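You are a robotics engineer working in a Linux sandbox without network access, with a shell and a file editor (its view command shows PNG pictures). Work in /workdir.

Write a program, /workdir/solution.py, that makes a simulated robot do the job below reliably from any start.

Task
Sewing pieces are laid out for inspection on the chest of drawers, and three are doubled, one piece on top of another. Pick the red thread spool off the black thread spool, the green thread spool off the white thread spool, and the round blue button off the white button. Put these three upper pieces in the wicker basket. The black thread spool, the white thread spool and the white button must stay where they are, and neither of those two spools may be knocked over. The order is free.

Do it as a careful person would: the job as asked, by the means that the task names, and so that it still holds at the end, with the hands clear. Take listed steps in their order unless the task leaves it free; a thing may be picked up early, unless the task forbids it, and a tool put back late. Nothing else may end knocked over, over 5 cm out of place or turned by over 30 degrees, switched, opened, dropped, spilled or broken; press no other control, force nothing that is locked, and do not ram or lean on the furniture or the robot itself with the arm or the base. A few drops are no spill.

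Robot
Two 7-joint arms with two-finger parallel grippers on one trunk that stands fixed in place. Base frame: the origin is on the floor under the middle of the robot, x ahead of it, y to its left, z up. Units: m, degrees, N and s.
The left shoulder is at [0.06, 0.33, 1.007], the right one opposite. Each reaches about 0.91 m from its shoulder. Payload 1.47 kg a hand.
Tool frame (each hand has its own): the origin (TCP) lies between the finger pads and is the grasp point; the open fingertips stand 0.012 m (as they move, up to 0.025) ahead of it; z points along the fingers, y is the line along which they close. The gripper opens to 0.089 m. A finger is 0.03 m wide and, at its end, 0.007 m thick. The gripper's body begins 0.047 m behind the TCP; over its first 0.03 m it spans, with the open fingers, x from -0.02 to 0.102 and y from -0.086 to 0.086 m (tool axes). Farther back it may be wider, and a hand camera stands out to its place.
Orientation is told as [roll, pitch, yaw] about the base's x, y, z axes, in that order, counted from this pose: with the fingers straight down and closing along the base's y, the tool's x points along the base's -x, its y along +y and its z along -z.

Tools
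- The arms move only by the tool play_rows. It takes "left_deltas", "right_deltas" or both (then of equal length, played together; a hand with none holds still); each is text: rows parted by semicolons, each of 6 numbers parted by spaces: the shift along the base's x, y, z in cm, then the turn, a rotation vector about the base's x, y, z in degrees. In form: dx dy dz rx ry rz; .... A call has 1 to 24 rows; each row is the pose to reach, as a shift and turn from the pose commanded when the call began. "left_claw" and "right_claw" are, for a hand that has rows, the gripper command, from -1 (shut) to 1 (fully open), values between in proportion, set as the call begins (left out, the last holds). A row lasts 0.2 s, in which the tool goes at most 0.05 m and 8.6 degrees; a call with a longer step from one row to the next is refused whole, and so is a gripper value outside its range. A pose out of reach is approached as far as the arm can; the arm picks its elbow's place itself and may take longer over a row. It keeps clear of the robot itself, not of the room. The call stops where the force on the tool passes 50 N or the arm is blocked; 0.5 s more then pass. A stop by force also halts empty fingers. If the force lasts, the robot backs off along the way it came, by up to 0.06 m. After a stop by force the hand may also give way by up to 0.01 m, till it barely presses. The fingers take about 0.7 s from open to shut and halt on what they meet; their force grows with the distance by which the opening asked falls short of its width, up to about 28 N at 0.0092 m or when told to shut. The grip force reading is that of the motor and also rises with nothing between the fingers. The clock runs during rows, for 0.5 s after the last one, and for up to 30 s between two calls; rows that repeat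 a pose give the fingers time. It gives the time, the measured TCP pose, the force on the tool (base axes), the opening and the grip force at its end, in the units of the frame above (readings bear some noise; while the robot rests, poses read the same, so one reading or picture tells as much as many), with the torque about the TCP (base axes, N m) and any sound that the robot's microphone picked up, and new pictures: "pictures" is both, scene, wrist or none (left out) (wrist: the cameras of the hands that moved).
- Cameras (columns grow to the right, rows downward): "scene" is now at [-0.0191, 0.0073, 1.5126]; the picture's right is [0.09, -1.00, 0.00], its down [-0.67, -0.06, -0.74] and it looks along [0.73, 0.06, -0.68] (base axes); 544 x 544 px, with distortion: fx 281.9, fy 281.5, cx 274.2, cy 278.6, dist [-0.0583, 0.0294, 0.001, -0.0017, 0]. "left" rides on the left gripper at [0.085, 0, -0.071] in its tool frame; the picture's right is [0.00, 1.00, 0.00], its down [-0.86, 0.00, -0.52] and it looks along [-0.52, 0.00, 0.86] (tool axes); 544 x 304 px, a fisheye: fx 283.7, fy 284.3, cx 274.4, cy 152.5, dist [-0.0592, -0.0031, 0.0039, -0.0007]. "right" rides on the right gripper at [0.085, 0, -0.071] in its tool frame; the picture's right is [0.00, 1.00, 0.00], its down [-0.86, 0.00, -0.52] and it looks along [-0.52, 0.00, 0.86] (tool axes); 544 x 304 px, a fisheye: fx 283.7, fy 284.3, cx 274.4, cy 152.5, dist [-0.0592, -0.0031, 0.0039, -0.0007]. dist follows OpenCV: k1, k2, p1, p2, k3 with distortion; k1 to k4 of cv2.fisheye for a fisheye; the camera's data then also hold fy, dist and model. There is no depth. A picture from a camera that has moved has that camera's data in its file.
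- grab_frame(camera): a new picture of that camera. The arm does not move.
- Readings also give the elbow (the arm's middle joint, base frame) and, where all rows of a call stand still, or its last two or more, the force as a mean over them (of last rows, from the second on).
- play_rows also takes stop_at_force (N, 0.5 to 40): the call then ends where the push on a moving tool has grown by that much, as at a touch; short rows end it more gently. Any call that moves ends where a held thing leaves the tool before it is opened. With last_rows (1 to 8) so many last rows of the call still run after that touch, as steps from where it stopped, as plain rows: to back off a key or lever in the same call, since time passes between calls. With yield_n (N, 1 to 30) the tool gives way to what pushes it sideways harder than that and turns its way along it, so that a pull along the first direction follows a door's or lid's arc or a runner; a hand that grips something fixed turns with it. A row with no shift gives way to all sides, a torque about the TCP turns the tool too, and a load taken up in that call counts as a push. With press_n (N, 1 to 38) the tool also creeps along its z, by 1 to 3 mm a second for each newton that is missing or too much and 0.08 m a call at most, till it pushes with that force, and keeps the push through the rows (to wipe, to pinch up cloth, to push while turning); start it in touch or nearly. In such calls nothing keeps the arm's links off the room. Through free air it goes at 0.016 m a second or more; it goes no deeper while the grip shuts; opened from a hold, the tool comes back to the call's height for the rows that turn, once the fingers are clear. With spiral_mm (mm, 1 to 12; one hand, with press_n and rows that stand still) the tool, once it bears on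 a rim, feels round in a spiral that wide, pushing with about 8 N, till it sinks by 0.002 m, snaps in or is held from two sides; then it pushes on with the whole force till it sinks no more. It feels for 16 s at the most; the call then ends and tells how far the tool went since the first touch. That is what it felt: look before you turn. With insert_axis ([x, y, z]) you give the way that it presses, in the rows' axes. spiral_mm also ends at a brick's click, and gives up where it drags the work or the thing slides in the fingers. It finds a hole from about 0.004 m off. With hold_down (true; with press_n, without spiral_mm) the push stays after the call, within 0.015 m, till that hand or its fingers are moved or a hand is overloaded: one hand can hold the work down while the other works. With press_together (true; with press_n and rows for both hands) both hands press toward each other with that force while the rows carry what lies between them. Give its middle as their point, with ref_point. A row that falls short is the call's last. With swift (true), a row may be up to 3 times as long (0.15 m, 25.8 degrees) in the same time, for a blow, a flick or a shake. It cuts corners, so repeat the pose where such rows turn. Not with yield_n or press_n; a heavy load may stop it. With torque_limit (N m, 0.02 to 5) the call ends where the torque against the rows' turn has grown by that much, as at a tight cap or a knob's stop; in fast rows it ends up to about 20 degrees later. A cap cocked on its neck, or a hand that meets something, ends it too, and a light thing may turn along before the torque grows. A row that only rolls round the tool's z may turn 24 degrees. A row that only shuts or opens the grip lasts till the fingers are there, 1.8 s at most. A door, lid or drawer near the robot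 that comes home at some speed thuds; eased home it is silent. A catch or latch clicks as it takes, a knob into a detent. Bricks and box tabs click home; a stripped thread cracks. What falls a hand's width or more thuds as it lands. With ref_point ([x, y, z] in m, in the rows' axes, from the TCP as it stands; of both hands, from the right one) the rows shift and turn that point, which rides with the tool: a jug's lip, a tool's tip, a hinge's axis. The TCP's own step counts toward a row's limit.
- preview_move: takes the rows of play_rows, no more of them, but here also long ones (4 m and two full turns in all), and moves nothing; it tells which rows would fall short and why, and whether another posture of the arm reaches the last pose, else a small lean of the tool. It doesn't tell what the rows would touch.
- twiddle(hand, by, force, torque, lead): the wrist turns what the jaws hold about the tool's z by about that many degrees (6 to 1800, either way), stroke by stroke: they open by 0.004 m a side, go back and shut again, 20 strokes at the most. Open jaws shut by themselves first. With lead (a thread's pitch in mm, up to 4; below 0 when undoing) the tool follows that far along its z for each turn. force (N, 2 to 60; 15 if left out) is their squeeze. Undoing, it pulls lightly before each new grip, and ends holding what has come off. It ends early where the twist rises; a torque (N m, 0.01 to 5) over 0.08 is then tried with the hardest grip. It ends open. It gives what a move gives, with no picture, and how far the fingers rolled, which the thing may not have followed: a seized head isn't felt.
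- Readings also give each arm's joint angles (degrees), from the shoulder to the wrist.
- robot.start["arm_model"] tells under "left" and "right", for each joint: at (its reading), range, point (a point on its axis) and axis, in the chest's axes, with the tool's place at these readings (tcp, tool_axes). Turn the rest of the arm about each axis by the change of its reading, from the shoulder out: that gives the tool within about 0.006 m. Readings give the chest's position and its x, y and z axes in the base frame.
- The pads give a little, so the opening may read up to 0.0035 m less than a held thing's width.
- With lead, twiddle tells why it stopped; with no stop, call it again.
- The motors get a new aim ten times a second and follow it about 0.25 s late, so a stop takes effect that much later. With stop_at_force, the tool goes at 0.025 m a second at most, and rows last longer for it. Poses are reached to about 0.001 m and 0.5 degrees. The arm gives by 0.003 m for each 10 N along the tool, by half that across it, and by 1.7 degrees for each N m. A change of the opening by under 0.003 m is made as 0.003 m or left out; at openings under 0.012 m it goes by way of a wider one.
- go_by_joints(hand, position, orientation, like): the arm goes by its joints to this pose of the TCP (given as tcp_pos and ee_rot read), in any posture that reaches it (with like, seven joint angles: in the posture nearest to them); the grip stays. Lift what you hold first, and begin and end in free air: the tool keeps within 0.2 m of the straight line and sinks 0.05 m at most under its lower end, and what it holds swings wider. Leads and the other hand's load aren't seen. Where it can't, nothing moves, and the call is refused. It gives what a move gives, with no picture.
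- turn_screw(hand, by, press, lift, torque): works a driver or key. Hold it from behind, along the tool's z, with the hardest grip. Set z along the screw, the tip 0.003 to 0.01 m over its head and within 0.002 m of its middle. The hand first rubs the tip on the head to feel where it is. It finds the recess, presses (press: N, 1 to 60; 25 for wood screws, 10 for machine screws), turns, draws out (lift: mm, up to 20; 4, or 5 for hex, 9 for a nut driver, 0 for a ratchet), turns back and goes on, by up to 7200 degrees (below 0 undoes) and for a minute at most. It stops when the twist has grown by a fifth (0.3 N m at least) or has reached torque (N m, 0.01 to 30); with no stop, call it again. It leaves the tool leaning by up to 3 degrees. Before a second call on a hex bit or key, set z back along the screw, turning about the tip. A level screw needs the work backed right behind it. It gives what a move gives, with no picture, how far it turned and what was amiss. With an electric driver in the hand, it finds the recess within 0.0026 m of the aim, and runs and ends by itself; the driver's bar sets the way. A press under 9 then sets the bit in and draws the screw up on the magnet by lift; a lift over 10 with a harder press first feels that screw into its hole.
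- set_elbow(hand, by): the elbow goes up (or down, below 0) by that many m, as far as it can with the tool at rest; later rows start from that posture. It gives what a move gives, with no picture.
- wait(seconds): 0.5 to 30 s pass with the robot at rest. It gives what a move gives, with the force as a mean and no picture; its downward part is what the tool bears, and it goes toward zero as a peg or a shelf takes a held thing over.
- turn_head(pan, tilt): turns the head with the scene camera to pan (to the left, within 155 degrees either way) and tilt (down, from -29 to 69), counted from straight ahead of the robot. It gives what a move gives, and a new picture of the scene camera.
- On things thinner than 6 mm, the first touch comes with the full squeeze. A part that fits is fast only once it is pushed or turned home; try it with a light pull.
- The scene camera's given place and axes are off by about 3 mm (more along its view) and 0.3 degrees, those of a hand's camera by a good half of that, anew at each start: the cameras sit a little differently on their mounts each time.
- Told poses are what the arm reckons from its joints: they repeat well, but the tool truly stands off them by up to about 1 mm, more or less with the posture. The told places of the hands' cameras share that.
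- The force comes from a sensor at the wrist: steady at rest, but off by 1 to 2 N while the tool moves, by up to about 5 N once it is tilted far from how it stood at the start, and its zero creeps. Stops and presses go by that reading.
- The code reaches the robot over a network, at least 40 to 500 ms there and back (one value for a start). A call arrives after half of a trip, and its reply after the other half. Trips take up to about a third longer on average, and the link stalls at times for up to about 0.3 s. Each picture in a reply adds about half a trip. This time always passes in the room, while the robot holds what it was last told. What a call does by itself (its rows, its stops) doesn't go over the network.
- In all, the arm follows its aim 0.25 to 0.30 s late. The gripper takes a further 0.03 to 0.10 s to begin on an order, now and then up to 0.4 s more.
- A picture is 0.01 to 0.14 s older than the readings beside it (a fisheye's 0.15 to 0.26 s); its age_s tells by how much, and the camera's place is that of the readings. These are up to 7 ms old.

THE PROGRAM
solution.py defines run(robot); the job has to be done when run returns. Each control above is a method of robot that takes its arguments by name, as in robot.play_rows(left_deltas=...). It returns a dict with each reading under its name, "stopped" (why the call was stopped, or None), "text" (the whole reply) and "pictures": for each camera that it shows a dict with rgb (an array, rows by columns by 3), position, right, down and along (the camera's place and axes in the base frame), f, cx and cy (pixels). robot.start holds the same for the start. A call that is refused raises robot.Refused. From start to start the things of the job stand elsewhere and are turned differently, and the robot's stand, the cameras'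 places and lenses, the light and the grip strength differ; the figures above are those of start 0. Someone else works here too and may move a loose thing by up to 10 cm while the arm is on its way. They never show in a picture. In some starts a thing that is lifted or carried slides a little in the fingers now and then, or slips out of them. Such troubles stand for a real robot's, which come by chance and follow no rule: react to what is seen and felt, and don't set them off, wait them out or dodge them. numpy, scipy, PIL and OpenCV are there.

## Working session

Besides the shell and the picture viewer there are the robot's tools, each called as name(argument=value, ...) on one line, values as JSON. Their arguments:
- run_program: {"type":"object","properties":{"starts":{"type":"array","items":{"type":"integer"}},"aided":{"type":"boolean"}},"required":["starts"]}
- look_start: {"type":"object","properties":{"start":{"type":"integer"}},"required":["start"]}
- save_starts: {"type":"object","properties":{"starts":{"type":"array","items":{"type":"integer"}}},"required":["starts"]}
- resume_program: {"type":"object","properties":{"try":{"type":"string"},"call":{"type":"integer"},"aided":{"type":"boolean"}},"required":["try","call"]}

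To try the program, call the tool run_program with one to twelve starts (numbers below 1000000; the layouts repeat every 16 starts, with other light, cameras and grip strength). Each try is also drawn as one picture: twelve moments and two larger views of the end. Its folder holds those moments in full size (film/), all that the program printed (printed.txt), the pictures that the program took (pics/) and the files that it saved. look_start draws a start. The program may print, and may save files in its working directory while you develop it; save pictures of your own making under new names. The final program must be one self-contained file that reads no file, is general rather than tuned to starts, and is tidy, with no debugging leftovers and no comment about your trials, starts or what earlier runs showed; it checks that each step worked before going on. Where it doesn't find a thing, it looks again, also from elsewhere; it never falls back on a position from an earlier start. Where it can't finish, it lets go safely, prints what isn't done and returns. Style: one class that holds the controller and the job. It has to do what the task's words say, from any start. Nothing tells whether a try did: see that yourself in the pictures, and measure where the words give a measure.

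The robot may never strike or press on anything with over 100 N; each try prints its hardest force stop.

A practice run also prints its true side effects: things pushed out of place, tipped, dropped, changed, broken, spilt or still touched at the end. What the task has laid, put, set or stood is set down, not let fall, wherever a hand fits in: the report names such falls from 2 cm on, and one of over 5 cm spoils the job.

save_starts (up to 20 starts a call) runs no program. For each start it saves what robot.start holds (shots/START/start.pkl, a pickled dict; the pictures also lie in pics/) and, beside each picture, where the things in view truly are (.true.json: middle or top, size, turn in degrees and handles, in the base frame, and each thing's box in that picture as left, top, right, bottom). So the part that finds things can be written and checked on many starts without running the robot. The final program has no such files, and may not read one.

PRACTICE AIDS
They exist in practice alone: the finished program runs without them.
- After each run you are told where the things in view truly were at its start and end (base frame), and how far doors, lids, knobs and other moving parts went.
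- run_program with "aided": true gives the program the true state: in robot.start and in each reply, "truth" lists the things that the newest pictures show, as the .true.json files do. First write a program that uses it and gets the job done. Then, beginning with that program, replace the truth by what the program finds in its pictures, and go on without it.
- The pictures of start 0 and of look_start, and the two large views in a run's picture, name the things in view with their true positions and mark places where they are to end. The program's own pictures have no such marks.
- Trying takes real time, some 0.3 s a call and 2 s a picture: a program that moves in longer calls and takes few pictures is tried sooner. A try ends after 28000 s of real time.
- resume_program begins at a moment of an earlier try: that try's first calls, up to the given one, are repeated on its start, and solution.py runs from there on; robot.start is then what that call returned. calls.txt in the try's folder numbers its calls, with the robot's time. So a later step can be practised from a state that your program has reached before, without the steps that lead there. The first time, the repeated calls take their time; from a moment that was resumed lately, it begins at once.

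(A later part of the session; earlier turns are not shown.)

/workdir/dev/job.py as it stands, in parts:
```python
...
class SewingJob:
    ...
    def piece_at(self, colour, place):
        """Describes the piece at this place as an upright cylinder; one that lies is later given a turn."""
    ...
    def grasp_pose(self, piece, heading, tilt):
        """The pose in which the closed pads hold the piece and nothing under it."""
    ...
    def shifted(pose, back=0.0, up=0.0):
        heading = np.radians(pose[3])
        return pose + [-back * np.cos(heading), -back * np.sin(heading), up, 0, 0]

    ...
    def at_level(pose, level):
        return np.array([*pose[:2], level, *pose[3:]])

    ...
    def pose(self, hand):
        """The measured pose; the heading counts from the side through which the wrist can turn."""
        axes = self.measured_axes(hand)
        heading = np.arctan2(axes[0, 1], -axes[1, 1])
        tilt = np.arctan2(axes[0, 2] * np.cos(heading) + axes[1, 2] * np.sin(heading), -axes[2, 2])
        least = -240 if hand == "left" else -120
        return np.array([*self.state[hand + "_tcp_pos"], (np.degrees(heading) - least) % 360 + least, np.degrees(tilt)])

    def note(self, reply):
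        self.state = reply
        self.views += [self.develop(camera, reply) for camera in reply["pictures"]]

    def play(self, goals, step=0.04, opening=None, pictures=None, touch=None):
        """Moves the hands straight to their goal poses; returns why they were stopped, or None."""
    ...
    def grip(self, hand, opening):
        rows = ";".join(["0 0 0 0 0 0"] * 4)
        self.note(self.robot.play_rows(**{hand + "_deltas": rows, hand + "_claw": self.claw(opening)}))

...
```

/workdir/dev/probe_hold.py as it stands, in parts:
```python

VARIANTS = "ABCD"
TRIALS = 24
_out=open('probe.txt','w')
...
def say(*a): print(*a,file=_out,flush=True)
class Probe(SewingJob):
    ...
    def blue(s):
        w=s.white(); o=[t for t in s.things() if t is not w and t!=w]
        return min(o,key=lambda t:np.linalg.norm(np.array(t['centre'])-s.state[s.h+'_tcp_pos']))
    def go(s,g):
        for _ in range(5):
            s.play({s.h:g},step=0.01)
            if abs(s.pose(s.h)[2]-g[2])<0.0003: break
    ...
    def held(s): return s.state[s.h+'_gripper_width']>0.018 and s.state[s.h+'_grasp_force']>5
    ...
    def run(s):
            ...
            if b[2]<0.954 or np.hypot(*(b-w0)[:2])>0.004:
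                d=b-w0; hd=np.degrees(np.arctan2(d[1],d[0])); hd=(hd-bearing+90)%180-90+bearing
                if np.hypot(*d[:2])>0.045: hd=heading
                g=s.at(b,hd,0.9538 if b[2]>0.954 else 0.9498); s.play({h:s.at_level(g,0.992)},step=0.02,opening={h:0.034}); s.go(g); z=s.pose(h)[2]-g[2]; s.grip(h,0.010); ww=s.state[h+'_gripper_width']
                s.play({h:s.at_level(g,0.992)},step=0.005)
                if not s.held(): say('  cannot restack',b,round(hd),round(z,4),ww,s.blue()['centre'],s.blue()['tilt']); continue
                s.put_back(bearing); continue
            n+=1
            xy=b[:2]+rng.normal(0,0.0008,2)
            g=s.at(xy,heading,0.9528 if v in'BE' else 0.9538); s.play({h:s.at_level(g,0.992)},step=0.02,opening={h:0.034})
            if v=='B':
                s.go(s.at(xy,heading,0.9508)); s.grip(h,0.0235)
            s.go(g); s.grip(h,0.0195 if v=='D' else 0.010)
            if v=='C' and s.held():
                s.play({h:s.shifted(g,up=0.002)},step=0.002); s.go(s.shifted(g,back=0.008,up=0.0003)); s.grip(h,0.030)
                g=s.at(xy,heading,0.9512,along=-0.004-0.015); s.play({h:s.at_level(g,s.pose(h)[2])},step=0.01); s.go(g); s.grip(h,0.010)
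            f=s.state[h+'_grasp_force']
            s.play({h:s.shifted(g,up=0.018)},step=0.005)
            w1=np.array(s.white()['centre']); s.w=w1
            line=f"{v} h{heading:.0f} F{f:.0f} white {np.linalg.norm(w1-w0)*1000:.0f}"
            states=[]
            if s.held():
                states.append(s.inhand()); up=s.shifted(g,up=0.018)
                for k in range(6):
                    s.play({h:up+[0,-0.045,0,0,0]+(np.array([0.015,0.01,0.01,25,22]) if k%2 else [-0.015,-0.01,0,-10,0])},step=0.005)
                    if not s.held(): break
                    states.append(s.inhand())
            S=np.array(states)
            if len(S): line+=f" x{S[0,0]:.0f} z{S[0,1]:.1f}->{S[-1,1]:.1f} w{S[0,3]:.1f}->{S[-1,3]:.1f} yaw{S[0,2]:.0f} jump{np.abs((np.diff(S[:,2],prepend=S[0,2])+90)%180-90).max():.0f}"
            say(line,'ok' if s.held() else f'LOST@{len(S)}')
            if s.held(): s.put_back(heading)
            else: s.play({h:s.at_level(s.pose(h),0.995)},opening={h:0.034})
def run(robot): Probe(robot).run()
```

```bash
cd /workdir/runs; cat 015_start*/probe.txt | sort -s -k1,1
```

```text
  cannot restack [ 0.533 -0.192  0.952] -82 0.0042 0.0092 [0.533, -0.192, 0.952] 0
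  cannot restack [ 0.533 -0.192  0.952] -82 0.0015 0.0104 [0.525, -0.194, 0.952] 2
  cannot restack [ 0.525 -0.194  0.952] -93 0.0018 0.01 [0.519, -0.199, 0.952] 1
  cannot restack [ 0.519 -0.199  0.952] -54 0.0001 0.006 [0.518, -0.207, 0.952] 1
  cannot restack [ 0.518 -0.207  0.952] -37 0.0 0.0064 [0.516, -0.21, 0.952] 0
  cannot restack [ 0.516 -0.21   0.952] -31 0.0002 0.0108 [0.515, -0.214, 0.952] 1
  cannot restack [ 0.515 -0.214  0.952] -59 0.0002 0.0056 [0.509, -0.217, 0.952] 1
  cannot restack [ 0.509 -0.217  0.952] -44 0.0002 0.0104 [0.507, -0.218, 0.952] 1
  cannot restack [ 0.507 -0.218  0.952] -40 0.0003 0.0108 [0.504, -0.223, 0.952] 1
  cannot restack [ 0.504 -0.223  0.952] -48 0.0015 0.0104 [0.498, -0.227, 0.952] 1
  cannot restack [ 0.498 -0.227  0.952] -24 0.0023 0.0104 [0.494, -0.231, 0.952] 2
  cannot restack [ 0.494 -0.231  0.952] -57 0.0001 0.0104 [0.487, -0.235, 0.952] 4
A h-57 F27 white 0 x2 z23.1->23.3 w21.6->21.6 yaw57 jump2 ok
A h-43 F27 white 0 x-2 z23.6->23.4 w22.1->22.1 yaw42 jump2 ok
A h-39 F28 white 0 x-0 z23.4->23.3 w21.6->21.6 yaw32 jump3 ok
A h-63 F28 white 0 x1 z23.7->23.9 w21.6->21.6 yaw57 jump2 ok
A h-44 F28 white 0 x2 z23.8->23.7 w22.1->22.1 yaw35 jump2 ok
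A h-39 F28 white 0 x0 z23.8->23.4 w21.6->21.6 yaw29 jump2 ok
A h-41 F28 white 0 x0 z23.8->24.1 w22.0->22.0 yaw41 jump2 ok
A h-51 F28 white 0 x-1 z23.4->23.7 w21.6->21.6 yaw57 jump2 ok
A h-39 F26 white 0 x1 z23.6->23.4 w22.0->21.6 yaw41 jump13 ok
A h-42 F26 white 0 x1 z23.9->23.9 w21.6->21.6 yaw50 jump0 LOST@1
B h-38 F28 white 1 x-1 z22.4->22.1 w22.1->22.1 yaw38 jump3 ok
B h-38 F28 white 0 x-0 z22.7->22.4 w22.1->22.1 yaw38 jump2 ok
B h-36 F27 white 1 x-1 z22.2->22.4 w21.6->21.6 yaw28 jump2 ok
B h-57 F28 white 1 x1 z22.0->22.2 w21.6->21.6 yaw50 jump2 ok
B h-66 F28 white 2 x2 z23.0->22.6 w21.6->21.6 yaw56 jump2 ok
B h-31 F28 white 0 x-0 z22.7->22.6 w22.1->22.1 yaw19 jump2 ok
B h-48 F28 white 1 x1 z21.7->22.4 w21.6->21.6 yaw49 jump2 ok
B h-53 F28 white 1 x2 z21.0->21.3 w22.0->22.0 yaw58 jump1 ok
B h-57 F26 white 1 x-0 z23.3->22.8 w22.0->21.6 yaw70 jump8 LOST@5
B h-65 F26 white 0 x0 z22.5->22.3 w22.0->21.6 yaw70 jump7 ok
C h-45 F27 white 0 x10 z20.7->21.1 w21.6->21.6 yaw45 jump2 ok
C h-56 F28 white 0 x12 z21.0->21.2 w21.6->21.6 yaw55 jump3 ok
C h-65 F28 white 0 x11 z20.4->21.2 w21.6->21.6 yaw56 jump3 ok
C h-46 F28 white 1 x12 z21.1->21.4 w22.1->22.1 yaw38 jump3 ok
C h-35 F28 white 3 x12 z21.3->21.4 w21.6->21.6 yaw24 jump2 ok
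C h-45 F28 white 1 x12 z21.2->21.3 w22.1->22.1 yaw33 jump2 ok
C h-20 F28 white 0 x12 z20.8->20.6 w21.6->21.6 yaw24 jump2 ok
C h-62 F26 white 1 x12 z20.8->21.2 w22.0->22.0 yaw66 jump2 ok
C h-30 F26 white 0 x11 z21.6->21.5 w21.2->21.2 yaw51 jump2 ok
D h-41 F18 white 0 x-1 z24.0->24.4 w22.1->22.1 yaw40 jump3 ok
D h-59 F18 white 0 x0 z23.3->23.8 w21.6->21.6 yaw53 jump3 ok
D h-29 F18 white 0 x1 z23.9->24.5 w21.6->21.6 yaw22 jump2 ok
D h-61 F19 white 1 x0 z22.7->22.7 w21.6->21.6 yaw53 jump2 ok
D h-59 F18 white 0 x-1 z23.4->23.8 w21.6->21.6 yaw49 jump2 ok
D h-20 F18 white 0 x-1 z23.3->23.7 w22.1->22.1 yaw7 jump1 ok
D h-17 F18 white 1 x0 z21.0->21.4 w22.0->22.0 yaw22 jump2 ok
D h-53 F17 white 0 x1 z23.4->23.4 w21.6->21.6 yaw56 jump0 LOST@1
D h-63 F18 white 0 x-1 z23.2->23.2 w22.0->21.2 yaw84 jump7 ok
```

```bash
cd /workdir/dev; python3 - <<'E'
s=open('probe_hold.py').read()
s=s.replace('VARIANTS = "ABCD"','VARIANTS = "ACDE"').replace("TRIALS = 24","TRIALS = 16")
s=s.replace("0.9528 if v in'BE' else 0.9538","0.9528 if v=='B' else 0.9538")
s=s.replace("0.0195 if v=='D' else 0.010","0.0195 if v in'DE' else 0.010")
s=s.replace("if v=='C' and s.held():","if v in'CE' and s.held():")
s=s.replace("s.go(g); s.grip(h,0.010)\n            f=","s.go(g); s.grip(h,0.0195 if v=='E' else 0.010)\n            f=")
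s=s.replace("up+[0,-0.045,0,0,0]+(np.array([0.015,0.01,0.01,25,22]) if k%2 else [-0.015,-0.01,0,-10,0])","up+[0,-0.035,0.003,0,0]+(np.array([0.015,0.01,0.01,25,28]) if k%2 else [-0.015,-0.005,0,-10,8])")
s=s.replace("f'LOST@{len(S)}')","f'LOST@{len(S)}', '' if s.held() else (s.note(s.robot.wait(seconds=1)),np.round(np.array(s.blue()['centre'])-s.pose(h)[:3],3))[1])")
s=s.replace("<0.12]","<0.12 or t['name']=='button' and t['size'][0]>0.0205 and abs(t['centre'][0]-s.home[0]-0.122)>0.008]")
s=s.replace("def run(robot): Probe(robot).run()","""def run(robot):
    try: Probe(robot).run()
    except Exception as e: say('  ended',repr(e))""")
open('probe_hold.py','w').write(s)
E
cat job.py probe_hold.py > ../solution.py
```

```text
(no output)
```

run_program(starts=[6,9,24,18,25,15], aided=true)

```text
start 6: the program ran to its end; ended at 697 s after 386 calls; force stops 0; side effects: button is still touched; button was to be left alone; picture: runs/016_start6/film.png
truly, at the start (base frame, m): button middle [0.563, -0.1, 0.955], turned 180.0 degrees; peg basket middle [0.686, 0.202, 0.99], turned 159.0 degrees; thread spool middle [0.683, -0.08, 1.014], turned 180.0 degrees; thread spool middle [0.683, -0.18, 1.014], turned 180.0 degrees; thread spool middle [0.683, -0.08, 0.971], turned 180.0 degrees; thread spool middle [0.683, -0.18, 0.971], turned 180.0 degrees; clothes peg middle [0.634, 0.179, 0.963], turned -21.0 degrees; sprung jaw of the clothes peg middle [0.64, 0.188, 0.963], turned to -0.0 degrees (shut 0.0, open 16.0); clothes peg middle [0.637, 0.196, 0.963], turned -19.0 degrees; sprung jaw of the clothes peg middle [0.647, 0.204, 0.963], turned to -0.0 degrees (shut 0.0, open 16.0); clothes peg middle [0.645, 0.212, 0.963], turned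 -22.0 degrees; sprung jaw of the clothes peg middle [0.652, 0.22, 0.963], turned to -0.0 degrees (shut 0.0, open 16.0); clothes peg middle [0.649, 0.229, 0.963], turned -19.0 degrees; broken half button middle [0.585, -0.193, 0.952], turned -150.0 degrees; sprung jaw of the clothes peg middle [0.658, 0.236, 0.963], turned to -0.0 degrees (shut 0.0, open 16.0); clothes peg middle [0.655, 0.256, 0.963], turned 160.0 degrees
truly, at the end (base frame, m): button middle [0.591, -0.058, 0.961], turned -17.0 degrees; peg basket middle [0.686, 0.202, 0.99], turned 159.0 degrees; thread spool middle [0.683, -0.08, 1.014], turned 180.0 degrees; thread spool middle [0.683, -0.18, 1.014], turned 180.0 degrees; thread spool middle [0.683, -0.08, 0.971], turned 180.0 degrees; thread spool middle [0.683, -0.18, 0.971], turned 180.0 degrees; button middle [0.562, -0.133, 0.952], turned -159.0 degrees; broken half button middle [0.585, -0.193, 0.952], turned -150.0 degrees; top chest drawer middle [0.696, -0.1, 0.81], slid to 0.0 (shut 0.0, open 0.343); button middle [0.683, -0.272, 0.952], turned -80.0 degrees; sprung jaw of the clothes peg middle [0.706, 0.126, 0.963], turned to -0.0 degrees (shut 0.0, open 16.0); clothes peg middle [0.621, 0.16, 0.963], turned 160.0 degrees; clothes peg middle [0.703, 0.135, 0.963], turned -19.0 degrees; water bottle middle [0.823, -0.13, 1.056], turned 180.0 degrees; sprung jaw of the clothes peg middle [0.637, 0.171, 0.963], turned to -0.0 degrees (shut 0.0, open 16.0); sprung jaw of the clothes peg middle [0.72, 0.139, 0.963], turned to -0.0 degrees (shut 0.0, open 16.0)
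truly, parts that move: sprung jaw of the clothes peg turns from 0 (shut) to 16 (open) degrees: -0 at the start, -0 to -0 on the way, -0 at the end; sprung jaw of the clothes peg turns from 0 (shut) to 16 (open) degrees: -0 at the start, -0 to -0 on the way, -0 at the end; sprung jaw of the clothes peg turns from 0 (shut) to 16 (open) degrees: -0 at the start, -0 to -0 on the way, -0 at the end; sprung jaw of the clothes peg turns from 0 (shut) to 16 (open) degrees: -0 at the start, -0 to -0 on the way, -0 at the end; roll of the lint roller turns from 0 (shut) to 360 (open) degrees: -0 at the start, -0 to -0 on the way, -0 at the end; sprung jaw of the clothes peg turns from 0 (shut) to 16 (open) degrees: -0 at the start, -0 to -0 on the way, -0 at the end; sprung jaw of the clothes peg turns from 0 (shut) to 16 (open) degrees: -0 at the start, -0 to -0 on the way, -0 at the end; sprung jaw of the clothes peg turns from 0 (shut) to 16 (open) degrees: -0 at the start, -0 to -0 on the way, -0 at the end

start 9: the program ran to its end; ended at 717 s after 385 calls; force stops 0; side effects: none; picture: runs/016_start9/film.png
truly, at the start (base frame, m): button middle [0.57, -0.074, 0.955], turned 180.0 degrees; peg basket middle [0.647, 0.175, 0.99], turned -161.0 degrees; thread spool middle [0.69, -0.054, 1.014], turned 180.0 degrees; thread spool middle [0.69, -0.154, 1.014], turned 180.0 degrees; thread spool middle [0.69, -0.054, 0.971], turned 180.0 degrees; thread spool middle [0.69, -0.154, 0.971], turned 180.0 degrees; clothes peg middle [0.587, 0.214, 0.963], turned -162.0 degrees; sprung jaw of the clothes peg middle [0.579, 0.218, 0.963], turned to -0.0 degrees (shut 0.0, open 16.0); clothes peg middle [0.595, 0.187, 0.963], turned 18.0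 degrees; sprung jaw of the clothes peg middle [0.603, 0.183, 0.963], turned to -0.0 degrees (shut 0.0, open 16.0); sprung jaw of the clothes peg middle [0.616, 0.105, 0.963], turned to -0.0 degrees (shut 0.0, open 16.0); clothes peg middle [0.601, 0.171, 0.963], turned 22.0 degrees; sprung jaw of the clothes peg middle [0.609, 0.167, 0.963], turned to -0.0 degrees (shut 0.0, open 16.0)
truly, at the end (base frame, m): button middle [0.569, -0.072, 0.955], turned -114.0 degrees; peg basket middle [0.647, 0.175, 0.99], turned -161.0 degrees; thread spool middle [0.69, -0.054, 1.014], turned 180.0 degrees; thread spool middle [0.69, -0.154, 1.014], turned 180.0 degrees; thread spool middle [0.69, -0.054, 0.971], turned 180.0 degrees; thread spool middle [0.69, -0.154, 0.971], turned 180.0 degrees; button middle [0.569, -0.071, 0.952], turned -177.0 degrees; broken half button middle [0.592, -0.167, 0.952], turned -150.0 degrees; clothes peg middle [0.624, 0.1, 0.963], turned -160.0 degrees; sprung jaw of the clothes peg middle [0.616, 0.105, 0.963], turned to -0.0 degrees (shut 0.0, open 16.0); sprung jaw of the clothes peg middle [0.63, 0.12, 0.963], turned to -0.0 degrees (shut 0.0, open 16.0); top chest drawer middle [0.646, -0.1, 0.81], slid to 0.0 (shut 0.0, open 0.343); sprung jaw of the clothes peg middle [0.616, 0.151, 0.963], turned to -0.0 degrees (shut 0.0, open 16.0); button middle [0.69, -0.246, 0.952], turned -80.0 degrees; clothes peg middle [0.609, 0.156, 0.963], turned 18.0 degrees; sprung jaw of the clothes peg middle [0.711, 0.13, 0.963], turned to -0.0 degrees (shut 0.0, open 16.0)
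truly, parts that move: sprung jaw of the clothes peg turns from 0 (shut) to 16 (open) degrees: -0 at the start, -0 to -0 on the way, -0 at the end; sprung jaw of the clothes peg turns from 0 (shut) to 16 (open) degrees: -0 at the start, -0 to -0 on the way, -0 at the end; sprung jaw of the clothes peg turns from 0 (shut) to 16 (open) degrees: -0 at the start, -0 to -0 on the way, -0 at the end; sprung jaw of the clothes peg turns from 0 (shut) to 16 (open) degrees: -0 at the start, -0 to -0 on the way, -0 at the end; roll of the lint roller turns from 0 (shut) to 360 (open) degrees: -0 at the start, -0 to -0 on the way, -0 at the end; sprung jaw of the clothes peg turns from 0 (shut) to 16 (open) degrees: -0 at the start, -0 to -0 on the way, -0 at the end; sprung jaw of the clothes peg turns from 0 (shut) to 16 (open) degrees: -0 at the start, -0 to -0 on the way, -0 at the end; sprung jaw of the clothes peg turns from 0 (shut) to 16 (open) degrees: -0 at the start, -0 to -0 on the way, -0 at the end

start 24: the program ran to its end; ended at 725 s after 412 calls; force stops 0; side effects: none; picture: runs/016_start24/film.png
truly, at the start (base frame, m): button middle [0.57, -0.023, 0.955], turned 180.0 degrees; peg basket middle [0.589, 0.168, 0.99], turned 178.0 degrees; thread spool middle [0.69, -0.003, 1.014], turned 180.0 degrees; thread spool middle [0.69, -0.103, 1.014], turned 180.0 degrees; thread spool middle [0.69, -0.003, 0.971], turned 180.0 degrees; thread spool middle [0.69, -0.103, 0.971], turned -180.0 degrees; sprung jaw of the clothes peg middle [0.535, 0.114, 0.963], turned to -0.0 degrees (shut 0.0, open 16.0); clothes peg middle [0.541, 0.107, 0.963], turned 179.0 degrees; sprung jaw of the clothes peg middle [0.55, 0.14, 0.963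], turned to -0.0 degrees (shut 0.0, open 16.0); clothes peg middle [0.544, 0.147, 0.963], turned 1.0 degrees; sprung jaw of the clothes peg middle [0.553, 0.123, 0.963], turned to -0.0 degrees (shut 0.0, open 16.0); clothes peg middle [0.548, 0.13, 0.963], turned -2.0 degrees; sprung jaw of the clothes peg middle [0.552, 0.157, 0.963], turned to -0.0 degrees (shut 0.0, open 16.0); clothes peg middle [0.542, 0.209, 0.963], turned 179.0 degrees; clothes peg middle [0.546, 0.164, 0.963], turned -3.0 degrees; sprung jaw of the clothes peg middle [0.551, 0.174, 0.963], turned to -0.0 degrees (shut 0.0, open 16.0)
truly, at the end (base frame, m): button middle [0.575, -0.018, 0.955], turned 91.0 degrees; peg basket middle [0.589, 0.168, 0.99], turned 178.0 degrees; thread spool middle [0.69, -0.003, 1.014], turned 180.0 degrees; thread spool middle [0.69, -0.103, 1.014], turned 180.0 degrees; thread spool middle [0.69, -0.003, 0.971], turned 180.0 degrees; thread spool middle [0.69, -0.103, 0.971], turned -180.0 degrees; button middle [0.575, -0.018, 0.952], turned -177.0 degrees; broken half button middle [0.592, -0.116, 0.952], turned -150.0 degrees; clothes peg middle [0.541, 0.107, 0.963], turned 179.0 degrees; sprung jaw of the clothes peg middle [0.633, 0.103, 0.963], turned to -0.0 degrees (shut 0.0, open 16.0); sprung jaw of the clothes peg middle [0.553, 0.123, 0.963], turned to -0.0 degrees (shut 0.0, open 16.0); clothes peg middle [0.627, 0.11, 0.963], turned 1.0 degrees; clothes peg middle [0.548, 0.13, 0.963], turned -2.0 degrees; sprung jaw of the clothes peg middle [0.642, 0.12, 0.963], turned to -0.0 degrees (shut 0.0, open 16.0); sprung jaw of the clothes peg middle [0.55, 0.14, 0.963], turned to -0.0 degrees (shut 0.0, open 16.0); clothes peg middle [0.636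, 0.127, 0.963], turned -1.0 degrees
truly, parts that move: sprung jaw of the clothes peg turns from 0 (shut) to 16 (open) degrees: -0 at the start, -0 to -0 on the way, -0 at the end; sprung jaw of the clothes peg turns from 0 (shut) to 16 (open) degrees: -0 at the start, -0 to -0 on the way, -0 at the end; sprung jaw of the clothes peg turns from 0 (shut) to 16 (open) degrees: -0 at the start, -0 to -0 on the way, -0 at the end; sprung jaw of the clothes peg turns from 0 (shut) to 16 (open) degrees: -0 at the start, -0 to -0 on the way, -0 at the end; sprung jaw of the clothes peg turns from 0 (shut) to 16 (open) degrees: -0 at the start, -0 to -0 on the way, -0 at the end; sprung jaw of the clothes peg turns from 0 (shut) to 16 (open) degrees: -0 at the start, -0 to -0 on the way, -0 at the end; sprung jaw of the clothes peg turns from 0 (shut) to 16 (open) degrees: -0 at the start, -0 to -0 on the way, -0 at the end; sprung jaw of the clothes peg turns from 0 (shut) to 16 (open) degrees: -0 at the start, -0 to -0 on the way, -0 at the end

start 18: the program ran to its end; ended at 679 s after 428 calls; force stops 0; side effects: button was to be left alone; picture: runs/016_start18/film.png
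truly, at the start (base frame, m): button middle [0.57, -0.013, 0.955], turned 180.0 degrees; peg basket middle [0.657, 0.157, 0.99], turned 169.0 degrees; thread spool middle [0.69, 0.007, 1.014], turned 180.0 degrees; thread spool middle [0.69, -0.093, 1.014], turned 180.0 degrees; thread spool middle [0.69, 0.007, 0.971], turned 180.0 degrees; thread spool middle [0.69, -0.093, 0.971], turned -180.0 degrees; broken half button middle [0.592, -0.106, 0.952], turned -150.0 degrees; lint roller middle [0.577, -0.379, 0.976], turned -80.0 degrees; button middle [0.69, -0.185, 0.952], turned -80.0 degrees
truly, at the end (base frame, m): button middle [0.594, -0.016, 0.952], turned -74.0 degrees; peg basket middle [0.657, 0.157, 0.99], turned 169.0 degrees; thread spool middle [0.69, 0.007, 1.014], turned 180.0 degrees; thread spool middle [0.69, -0.093, 1.014], turned 180.0 degrees; thread spool middle [0.69, 0.007, 0.971], turned 180.0 degrees; thread spool middle [0.69, -0.093, 0.971], turned -180.0 degrees; button middle [0.593, -0.016, 0.955], turned 169.0 degrees; broken half button middle [0.592, -0.106, 0.952], turned -150.0 degrees; sprung jaw of the clothes peg middle [0.69, 0.086, 0.963], turned to -0.0 degrees (shut 0.0, open 16.0); sprung jaw of the clothes peg middle [0.614, 0.135, 0.963], turned to -0.0 degrees (shut 0.0, open 16.0); sprung jaw of the clothes peg middle [0.702, 0.101, 0.963], turned to -0.0 degrees (shut 0.0, open 16.0); clothes peg middle [0.697, 0.109, 0.963], turned -10.0 degrees; clothes peg middle [0.614, 0.16, 0.963], turned -12.0 degrees; sprung jaw of the clothes peg middle [0.702, 0.118, 0.963], turned to -0.0 degrees (shut 0.0, open 16.0); clothes peg middle [0.697, 0.126, 0.963], turned -12.0 degrees; sprung jaw of the clothes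 peg middle [0.62, 0.169, 0.963], turned to -0.0 degrees (shut 0.0, open 16.0)
truly, parts that move: roll of the lint roller turns from 0 (shut) to 360 (open) degrees: -0 at the start, -0 to -0 on the way, -0 at the end; sprung jaw of the clothes peg turns from 0 (shut) to 16 (open) degrees: -0 at the start, -0 to -0 on the way, -0 at the end; sprung jaw of the clothes peg turns from 0 (shut) to 16 (open) degrees: -0 at the start, -0 to -0 on the way, -0 at the end; sprung jaw of the clothes peg turns from 0 (shut) to 16 (open) degrees: -0 at the start, -0 to -0 on the way, -0 at the end; sprung jaw of the clothes peg turns from 0 (shut) to 16 (open) degrees: -0 at the start, -0 to -0 on the way, -0 at the end; sprung jaw of the clothes peg turns from 0 (shut) to 16 (open) degrees: -0 at the start, -0 to -0 on the way, -0 at the end; sprung jaw of the clothes peg turns from 0 (shut) to 16 (open) degrees: -0 at the start, -0 to -0 on the way, -0 at the end; sprung jaw of the clothes peg turns from 0 (shut) to 16 (open) degrees: -0 at the start, -0 to -0 on the way, -0 at the end

start 25: the program ran to its end; ended at 687 s after 393 calls; force stops 0; side effects: none; picture: runs/016_start25/film.png
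truly, at the start (base frame, m): button middle [0.57, -0.074, 0.955], turned 180.0 degrees; peg basket middle [0.647, 0.175, 0.99], turned -161.0 degrees; thread spool middle [0.69, -0.054, 1.014], turned 180.0 degrees; thread spool middle [0.69, -0.154, 1.014], turned 180.0 degrees; thread spool middle [0.69, -0.054, 0.971], turned 180.0 degrees; thread spool middle [0.69, -0.154, 0.971], turned 180.0 degrees; sprung jaw of the clothes peg middle [0.581, 0.2, 0.963], turned to -0.0 degrees (shut 0.0, open 16.0); clothes peg middle [0.589, 0.196, 0.963], turned -160.0 degrees; clothes peg middle [0.587, 0.214, 0.963], turned -162.0 degrees; sprung jaw of the clothes peg middle [0.579, 0.218, 0.963], turned to -0.0 degrees (shut 0.0, open 16.0); clothes peg middle [0.595, 0.187, 0.963], turned 18.0 degrees; sprung jaw of the clothes peg middle [0.603, 0.183, 0.963], turned to -0.0 degrees (shut 0.0, open 16.0); clothes peg middle [0.601, 0.171, 0.963], turned 22.0 degrees; sprung jaw of the clothes peg middle [0.609, 0.167, 0.963], turned to -0.0 degrees (shut 0.0, open 16.0); clothes peg middle [0.609, 0.156, 0.963], turned 18.0 degrees; sprung jaw of the clothes peg middle [0.616, 0.151, 0.963], turned to -0.0 degrees (shut 0.0, open 16.0)
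truly, at the end (base frame, m): button middle [0.574, -0.08, 0.955], turned -69.0 degrees; peg basket middle [0.647, 0.175, 0.99], turned -161.0 degrees; thread spool middle [0.69, -0.054, 1.014], turned 180.0 degrees; thread spool middle [0.69, -0.154, 1.014], turned 180.0 degrees; thread spool middle [0.69, -0.054, 0.971], turned 180.0 degrees; thread spool middle [0.69, -0.154, 0.971], turned 180.0 degrees; button middle [0.574, -0.079, 0.952], turned 179.0 degrees; broken half button middle [0.592, -0.167, 0.952], turned -150.0 degrees; clothes peg middle [0.624, 0.1, 0.963], turned -160.0 degrees; sprung jaw of the clothes peg middle [0.616, 0.105, 0.963], turned to -0.0 degrees (shut 0.0, open 16.0); top chest drawer middle [0.646, -0.1, 0.81], slid to 0.0 (shut 0.0, open 0.343); sprung jaw of the clothes peg middle [0.63, 0.12, 0.963], turned to -0.0 degrees (shut 0.0, open 16.0); clothes peg middle [0.622, 0.124, 0.963], turned 19.0 degrees; button middle [0.69, -0.246, 0.952], turned -80.0 degrees; sprung jaw of the clothes peg middle [0.621, 0.135, 0.963], turned to -0.0 degrees (shut 0.0, open 16.0); clothes peg middle [0.613, 0.139, 0.963], turned 22.0 degrees
truly, parts that move: sprung jaw of the clothes peg turns from 0 (shut) to 16 (open) degrees: -0 at the start, -0 to -0 on the way, -0 at the end; sprung jaw of the clothes peg turns from 0 (shut) to 16 (open) degrees: -0 at the start, -0 to -0 on the way, -0 at the end; sprung jaw of the clothes peg turns from 0 (shut) to 16 (open) degrees: -0 at the start, -0 to -0 on the way, -0 at the end; sprung jaw of the clothes peg turns from 0 (shut) to 16 (open) degrees: -0 at the start, -0 to -0 on the way, -0 at the end; sprung jaw of the clothes peg turns from 0 (shut) to 16 (open) degrees: -0 at the start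, -0 to -0 on the way, -0 at the end; roll of the lint roller turns from 0 (shut) to 360 (open) degrees: -0 at the start, -0 to -0 on the way, -0 at the end; sprung jaw of the clothes peg turns from 0 (shut) to 16 (open) degrees: -0 at the start, -0 to -0 on the way, -0 at the end; sprung jaw of the clothes peg turns from 0 (shut) to 16 (open) degrees: -0 at the start, -0 to -0 on the way, -0 at the end

start 15: the program ran to its end; ended at 723 s after 452 calls; force stops 0; side effects: none; picture: runs/016_start15/film.png
truly, at the start (base frame, m): button middle [0.541, -0.05, 0.955], turned 180.0 degrees; peg basket middle [0.705, 0.227, 0.99], turned 114.0 degrees; thread spool middle [0.661, -0.03, 1.014], turned 180.0 degrees; thread spool middle [0.661, -0.13, 1.014], turned 180.0 degrees; thread spool middle [0.661, -0.03, 0.971], turned 180.0 degrees; thread spool middle [0.661, -0.13, 0.971], turned -180.0 degrees; broken half button middle [0.563, -0.143, 0.952], turned -150.0 degrees; lint roller middle [0.577, -0.329, 0.976], turned -80.0 degrees; button middle [0.661, -0.222, 0.952], turned -80.0 degrees; roll of the lint roller middle [0.586, -0.382, 0.976], turned to -0.0 degrees (shut 0.0, open 360.0); button middle [0.666, -0.252, 0.952], turned -130.0 degrees; clothes peg middle [0.683, 0.264, 0.963], turned -68.0 degrees; sprung jaw of the clothes peg middle [0.695, 0.264, 0.963], turned to -0.0 degrees (shut 0.0, open 16.0); lid middle [0.801, -0.08, 1.16], turned 180.0 degrees; clothes peg middle [0.698, 0.272, 0.963], turned -64.0 degrees; clothes peg middle [0.726, 0.193, 0.963], turned 113.0 degrees
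truly, at the end (base frame, m): button middle [0.54, -0.068, 0.955], turned -106.0 degrees; peg basket middle [0.705, 0.227, 0.99], turned 114.0 degrees; thread spool middle [0.661, -0.03, 1.014], turned 180.0 degrees; thread spool middle [0.661, -0.13, 1.014], turned 180.0 degrees; thread spool middle [0.661, -0.03, 0.971], turned 180.0 degrees; thread spool middle [0.661, -0.13, 0.971], turned -180.0 degrees; button middle [0.54, -0.066, 0.952], turned -180.0 degrees; broken half button middle [0.563, -0.143, 0.952], turned -150.0 degrees; button middle [0.661, -0.222, 0.952], turned -80.0 degrees; top chest drawer middle [0.646, -0.05, 0.81], slid to 0.0 (shut 0.0, open 0.343); button middle [0.666, -0.252, 0.952], turned -130.0 degrees; lint roller middle [0.577, -0.329, 0.976], turned -80.0 degrees; sprung jaw of the clothes peg middle [0.684, 0.159, 0.963], turned to -0.0 degrees (shut 0.0, open 16.0); clothes peg middle [0.688, 0.167, 0.963], turned -66.0 degrees; roll of the lint roller middle [0.586, -0.382, 0.976], turned to -0.0 degrees (shut 0.0, open 360.0); water bottle middle [0.801, -0.08, 1.056], turned -180.0 degrees
truly, parts that move: roll of the lint roller turns from 0 (shut) to 360 (open) degrees: -0 at the start, -0 to -0 on the way, -0 at the end; sprung jaw of the clothes peg turns from 0 (shut) to 16 (open) degrees: -0 at the start, -0 to -0 on the way, -0 at the end; sprung jaw of the clothes peg turns from 0 (shut) to 16 (open) degrees: -0 at the start, -0 to -0 on the way, -0 at the end; sprung jaw of the clothes peg turns from 0 (shut) to 16 (open) degrees: -0 at the start, -0 to -0 on the way, -0 at the end; sprung jaw of the clothes peg turns from 0 (shut) to 16 (open) degrees: -0 at the start, -0 to -0 on the way, -0 at the end; sprung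 jaw of the clothes peg turns from 0 (shut) to 16 (open) degrees: -0 at the start, -0 to -0 on the way, -0 at the end; sprung jaw of the clothes peg turns from 0 (shut) to 16 (open) degrees: -0 at the start, -0 to -0 on the way, -0 at the end; sprung jaw of the clothes peg turns from 0 (shut) to 16 (open) degrees: -0 at the start, -0 to -0 on the way, -0 at the end
```

```bash
cd /workdir/runs; for d in 016_start*; do sed "s/$/ s${d#016_start}/" $d/probe.txt; done | sort -s -k1,1 | grep -v "jump[0-4] ok"; echo; cat 016_start*/probe.txt | cut -c1 | sort | uniq -c
```

```text
A h-24 F27 white 0 x1 z24.6->25.2 w21.7->21.7 yaw25 jump3 LOST@4 [-0.004 -0.008 -0.052] s15
A h-22 F27 white 0 x1 z23.8->23.3 w22.0->22.0 yaw89 jump18 ok  s15
A h-30 F25 white 2 LOST@0 [ 0.007  0.009 -0.042] s18
A h-44 F25 white 0 x-1 z24.4->24.7 w21.6->21.6 yaw5 jump6 LOST@5 [ 0.001 -0.003 -0.048] s18
A h-46 F24 white 0 x0 z24.2->23.5 w21.6->21.6 yaw32 jump3 LOST@4 [ 0.003 -0.011 -0.056] s24
A h-50 F24 white 1 x0 z24.2->23.8 w22.1->22.1 yaw137 jump4 LOST@5 [ 0.017 -0.01  -0.052] s24
A h-37 F28 white 0 x1 z23.9->24.5 w22.0->21.1 yaw41 jump15 ok  s25
A h-50 F28 white 3 x0 z23.3->24.0 w22.0->21.1 yaw37 jump18 ok  s25
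A h-56 F28 white 0 x2 z25.0->25.5 w21.6->21.6 yaw32 jump3 LOST@3 [ 0.007 -0.007 -0.048] s25
A h-19 F28 white 0 x-1 z23.7->23.7 w21.5->21.5 yaw20 jump6 ok  s6
A h-17 F27 white 0 x0 z23.9->24.1 w22.0->21.2 yaw17 jump7 ok  s9
C h-61 F27 white 4 x10 z22.4->22.6 w22.0->21.7 yaw124 jump6 ok  s15
C h-20 F25 white 4 x10 z22.4->21.4 w22.0->22.0 yaw40 jump4 LOST@6 [ 0.008 -0.009 -0.052] s18
C h-56 F25 white 18 x11 z21.3->48.6 w22.0->21.6 yaw37 jump35 ok  s18
C h-42 F24 white 1 x11 z21.5->22.3 w22.1->21.6 yaw38 jump21 ok  s24
C h-18 F24 white 2 x11 z21.2->20.8 w22.1->21.6 yaw111 jump5 ok  s24
C h-20 F28 white 1 x12 z21.7->21.9 w22.0->21.5 yaw13 jump19 ok  s6
C h-31 F28 white 1 x13 z21.0->21.1 w22.0->21.5 yaw33 jump13 ok  s6
C h-39 F28 white 0 x11 z21.3->20.8 w22.0->21.5 yaw42 jump14 ok  s9
D h-43 F16 white 0 x2 z24.1->24.0 w22.0->21.7 yaw92 jump12 ok  s15
D h-26 F19 white 0 x1 z24.3->23.9 w21.6->21.6 yaw127 jump4 LOST@3 [ 0.014  0.001 -0.048] s18
D h-34 F19 white 0 x1 z24.0->23.9 w21.6->21.6 yaw27 jump0 LOST@2 [ 0.01   0.003 -0.052] s18
D h-44 F18 white 0 x1 z23.7->24.2 w21.6->21.6 yaw26 jump3 LOST@5 [ 0.012 -0.005 -0.05 ] s24
D h-31 F18 white 0 x-2 z24.2->24.2 w22.0->22.0 yaw46 jump0 LOST@1 [ 0.001  0.004 -0.048] s25
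D h-28 F18 white 0 x0 z23.8->23.5 w22.0->21.5 yaw35 jump11 ok  s6
D h-41 F18 white 0 x1 z24.2->23.7 w21.5->21.5 yaw53 jump0 LOST@2 [-0.002 -0.01  -0.054] s9
E h-24 F16 white 1 x8 z21.7->22.1 w22.0->21.7 yaw87 jump8 ok  s15
E h-39 F18 white 1 x14 z22.3->22.4 w22.0->22.0 yaw113 jump3 LOST@6 [ 0.004 -0.013 -0.051] s18
E h-12 F18 white 0 x10 z22.1->22.1 w21.6->21.6 yaw53 jump0 LOST@1 [ 0.016  0.014 -0.045] s24
E h-50 F19 white 1 x10 z21.5->20.7 w21.6->21.1 yaw51 jump6 ok  s25
E h-42 F18 white 1 x12 z22.7->22.5 w22.0->22.0 yaw135 jump3 LOST@3 [ 0.01  -0.005 -0.047] s25
E h-18 F18 white 1 x10 z21.9->21.6 w22.0->21.6 yaw138 jump5 ok  s25
E h-58 F18 white 0 x12 z22.2->24.5 w21.5->21.3 yaw48 jump6 ok  s6
E h-30 F18 white 19 x10 z20.0->47.8 w21.5->21.3 yaw24 jump35 ok  s6

     24 A
     24 C
     24 D
     24 E
```

```bash
cd /workdir/dev; python3 - <<'E'
s=open('probe_hold.py').read()
s=s.replace('VARIANTS = "ACDE"','VARIANTS = "FG"').replace("TRIALS = 16","TRIALS = 14")
a=s.index("            xy=b[:2]+rng"); b=s.index("            f=s.state[h+'_grasp_force']")
s=s[:a]+'''            xy=(b[:2]+w0[:2])/2+rng.normal(0,0.0007,2)
            g=s.shifted(s.grasp_pose(s.piece_at('blue',np.array([*xy,0.955])),heading,14),up=s.off-0.0002)
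            s.play({h:s.at_level(g,0.992)},step=0.02,opening={h:0.034})
            s.go(g); s.grip(h,0.0195); first=s.held()
            if first:
                s.play({h:s.shifted(g,back=0.008,up=0.0005)},step=0.003); s.grip(h,0.030)
                s.go(g); s.grip(h,0.0195 if v=='G' else 0.010)
            else: say('  first grip failed')
'''+s[b:]
open('probe_hold.py','w').write(s)
E
cat job.py probe_hold.py > ../solution.py
```

```text
(no output)
```

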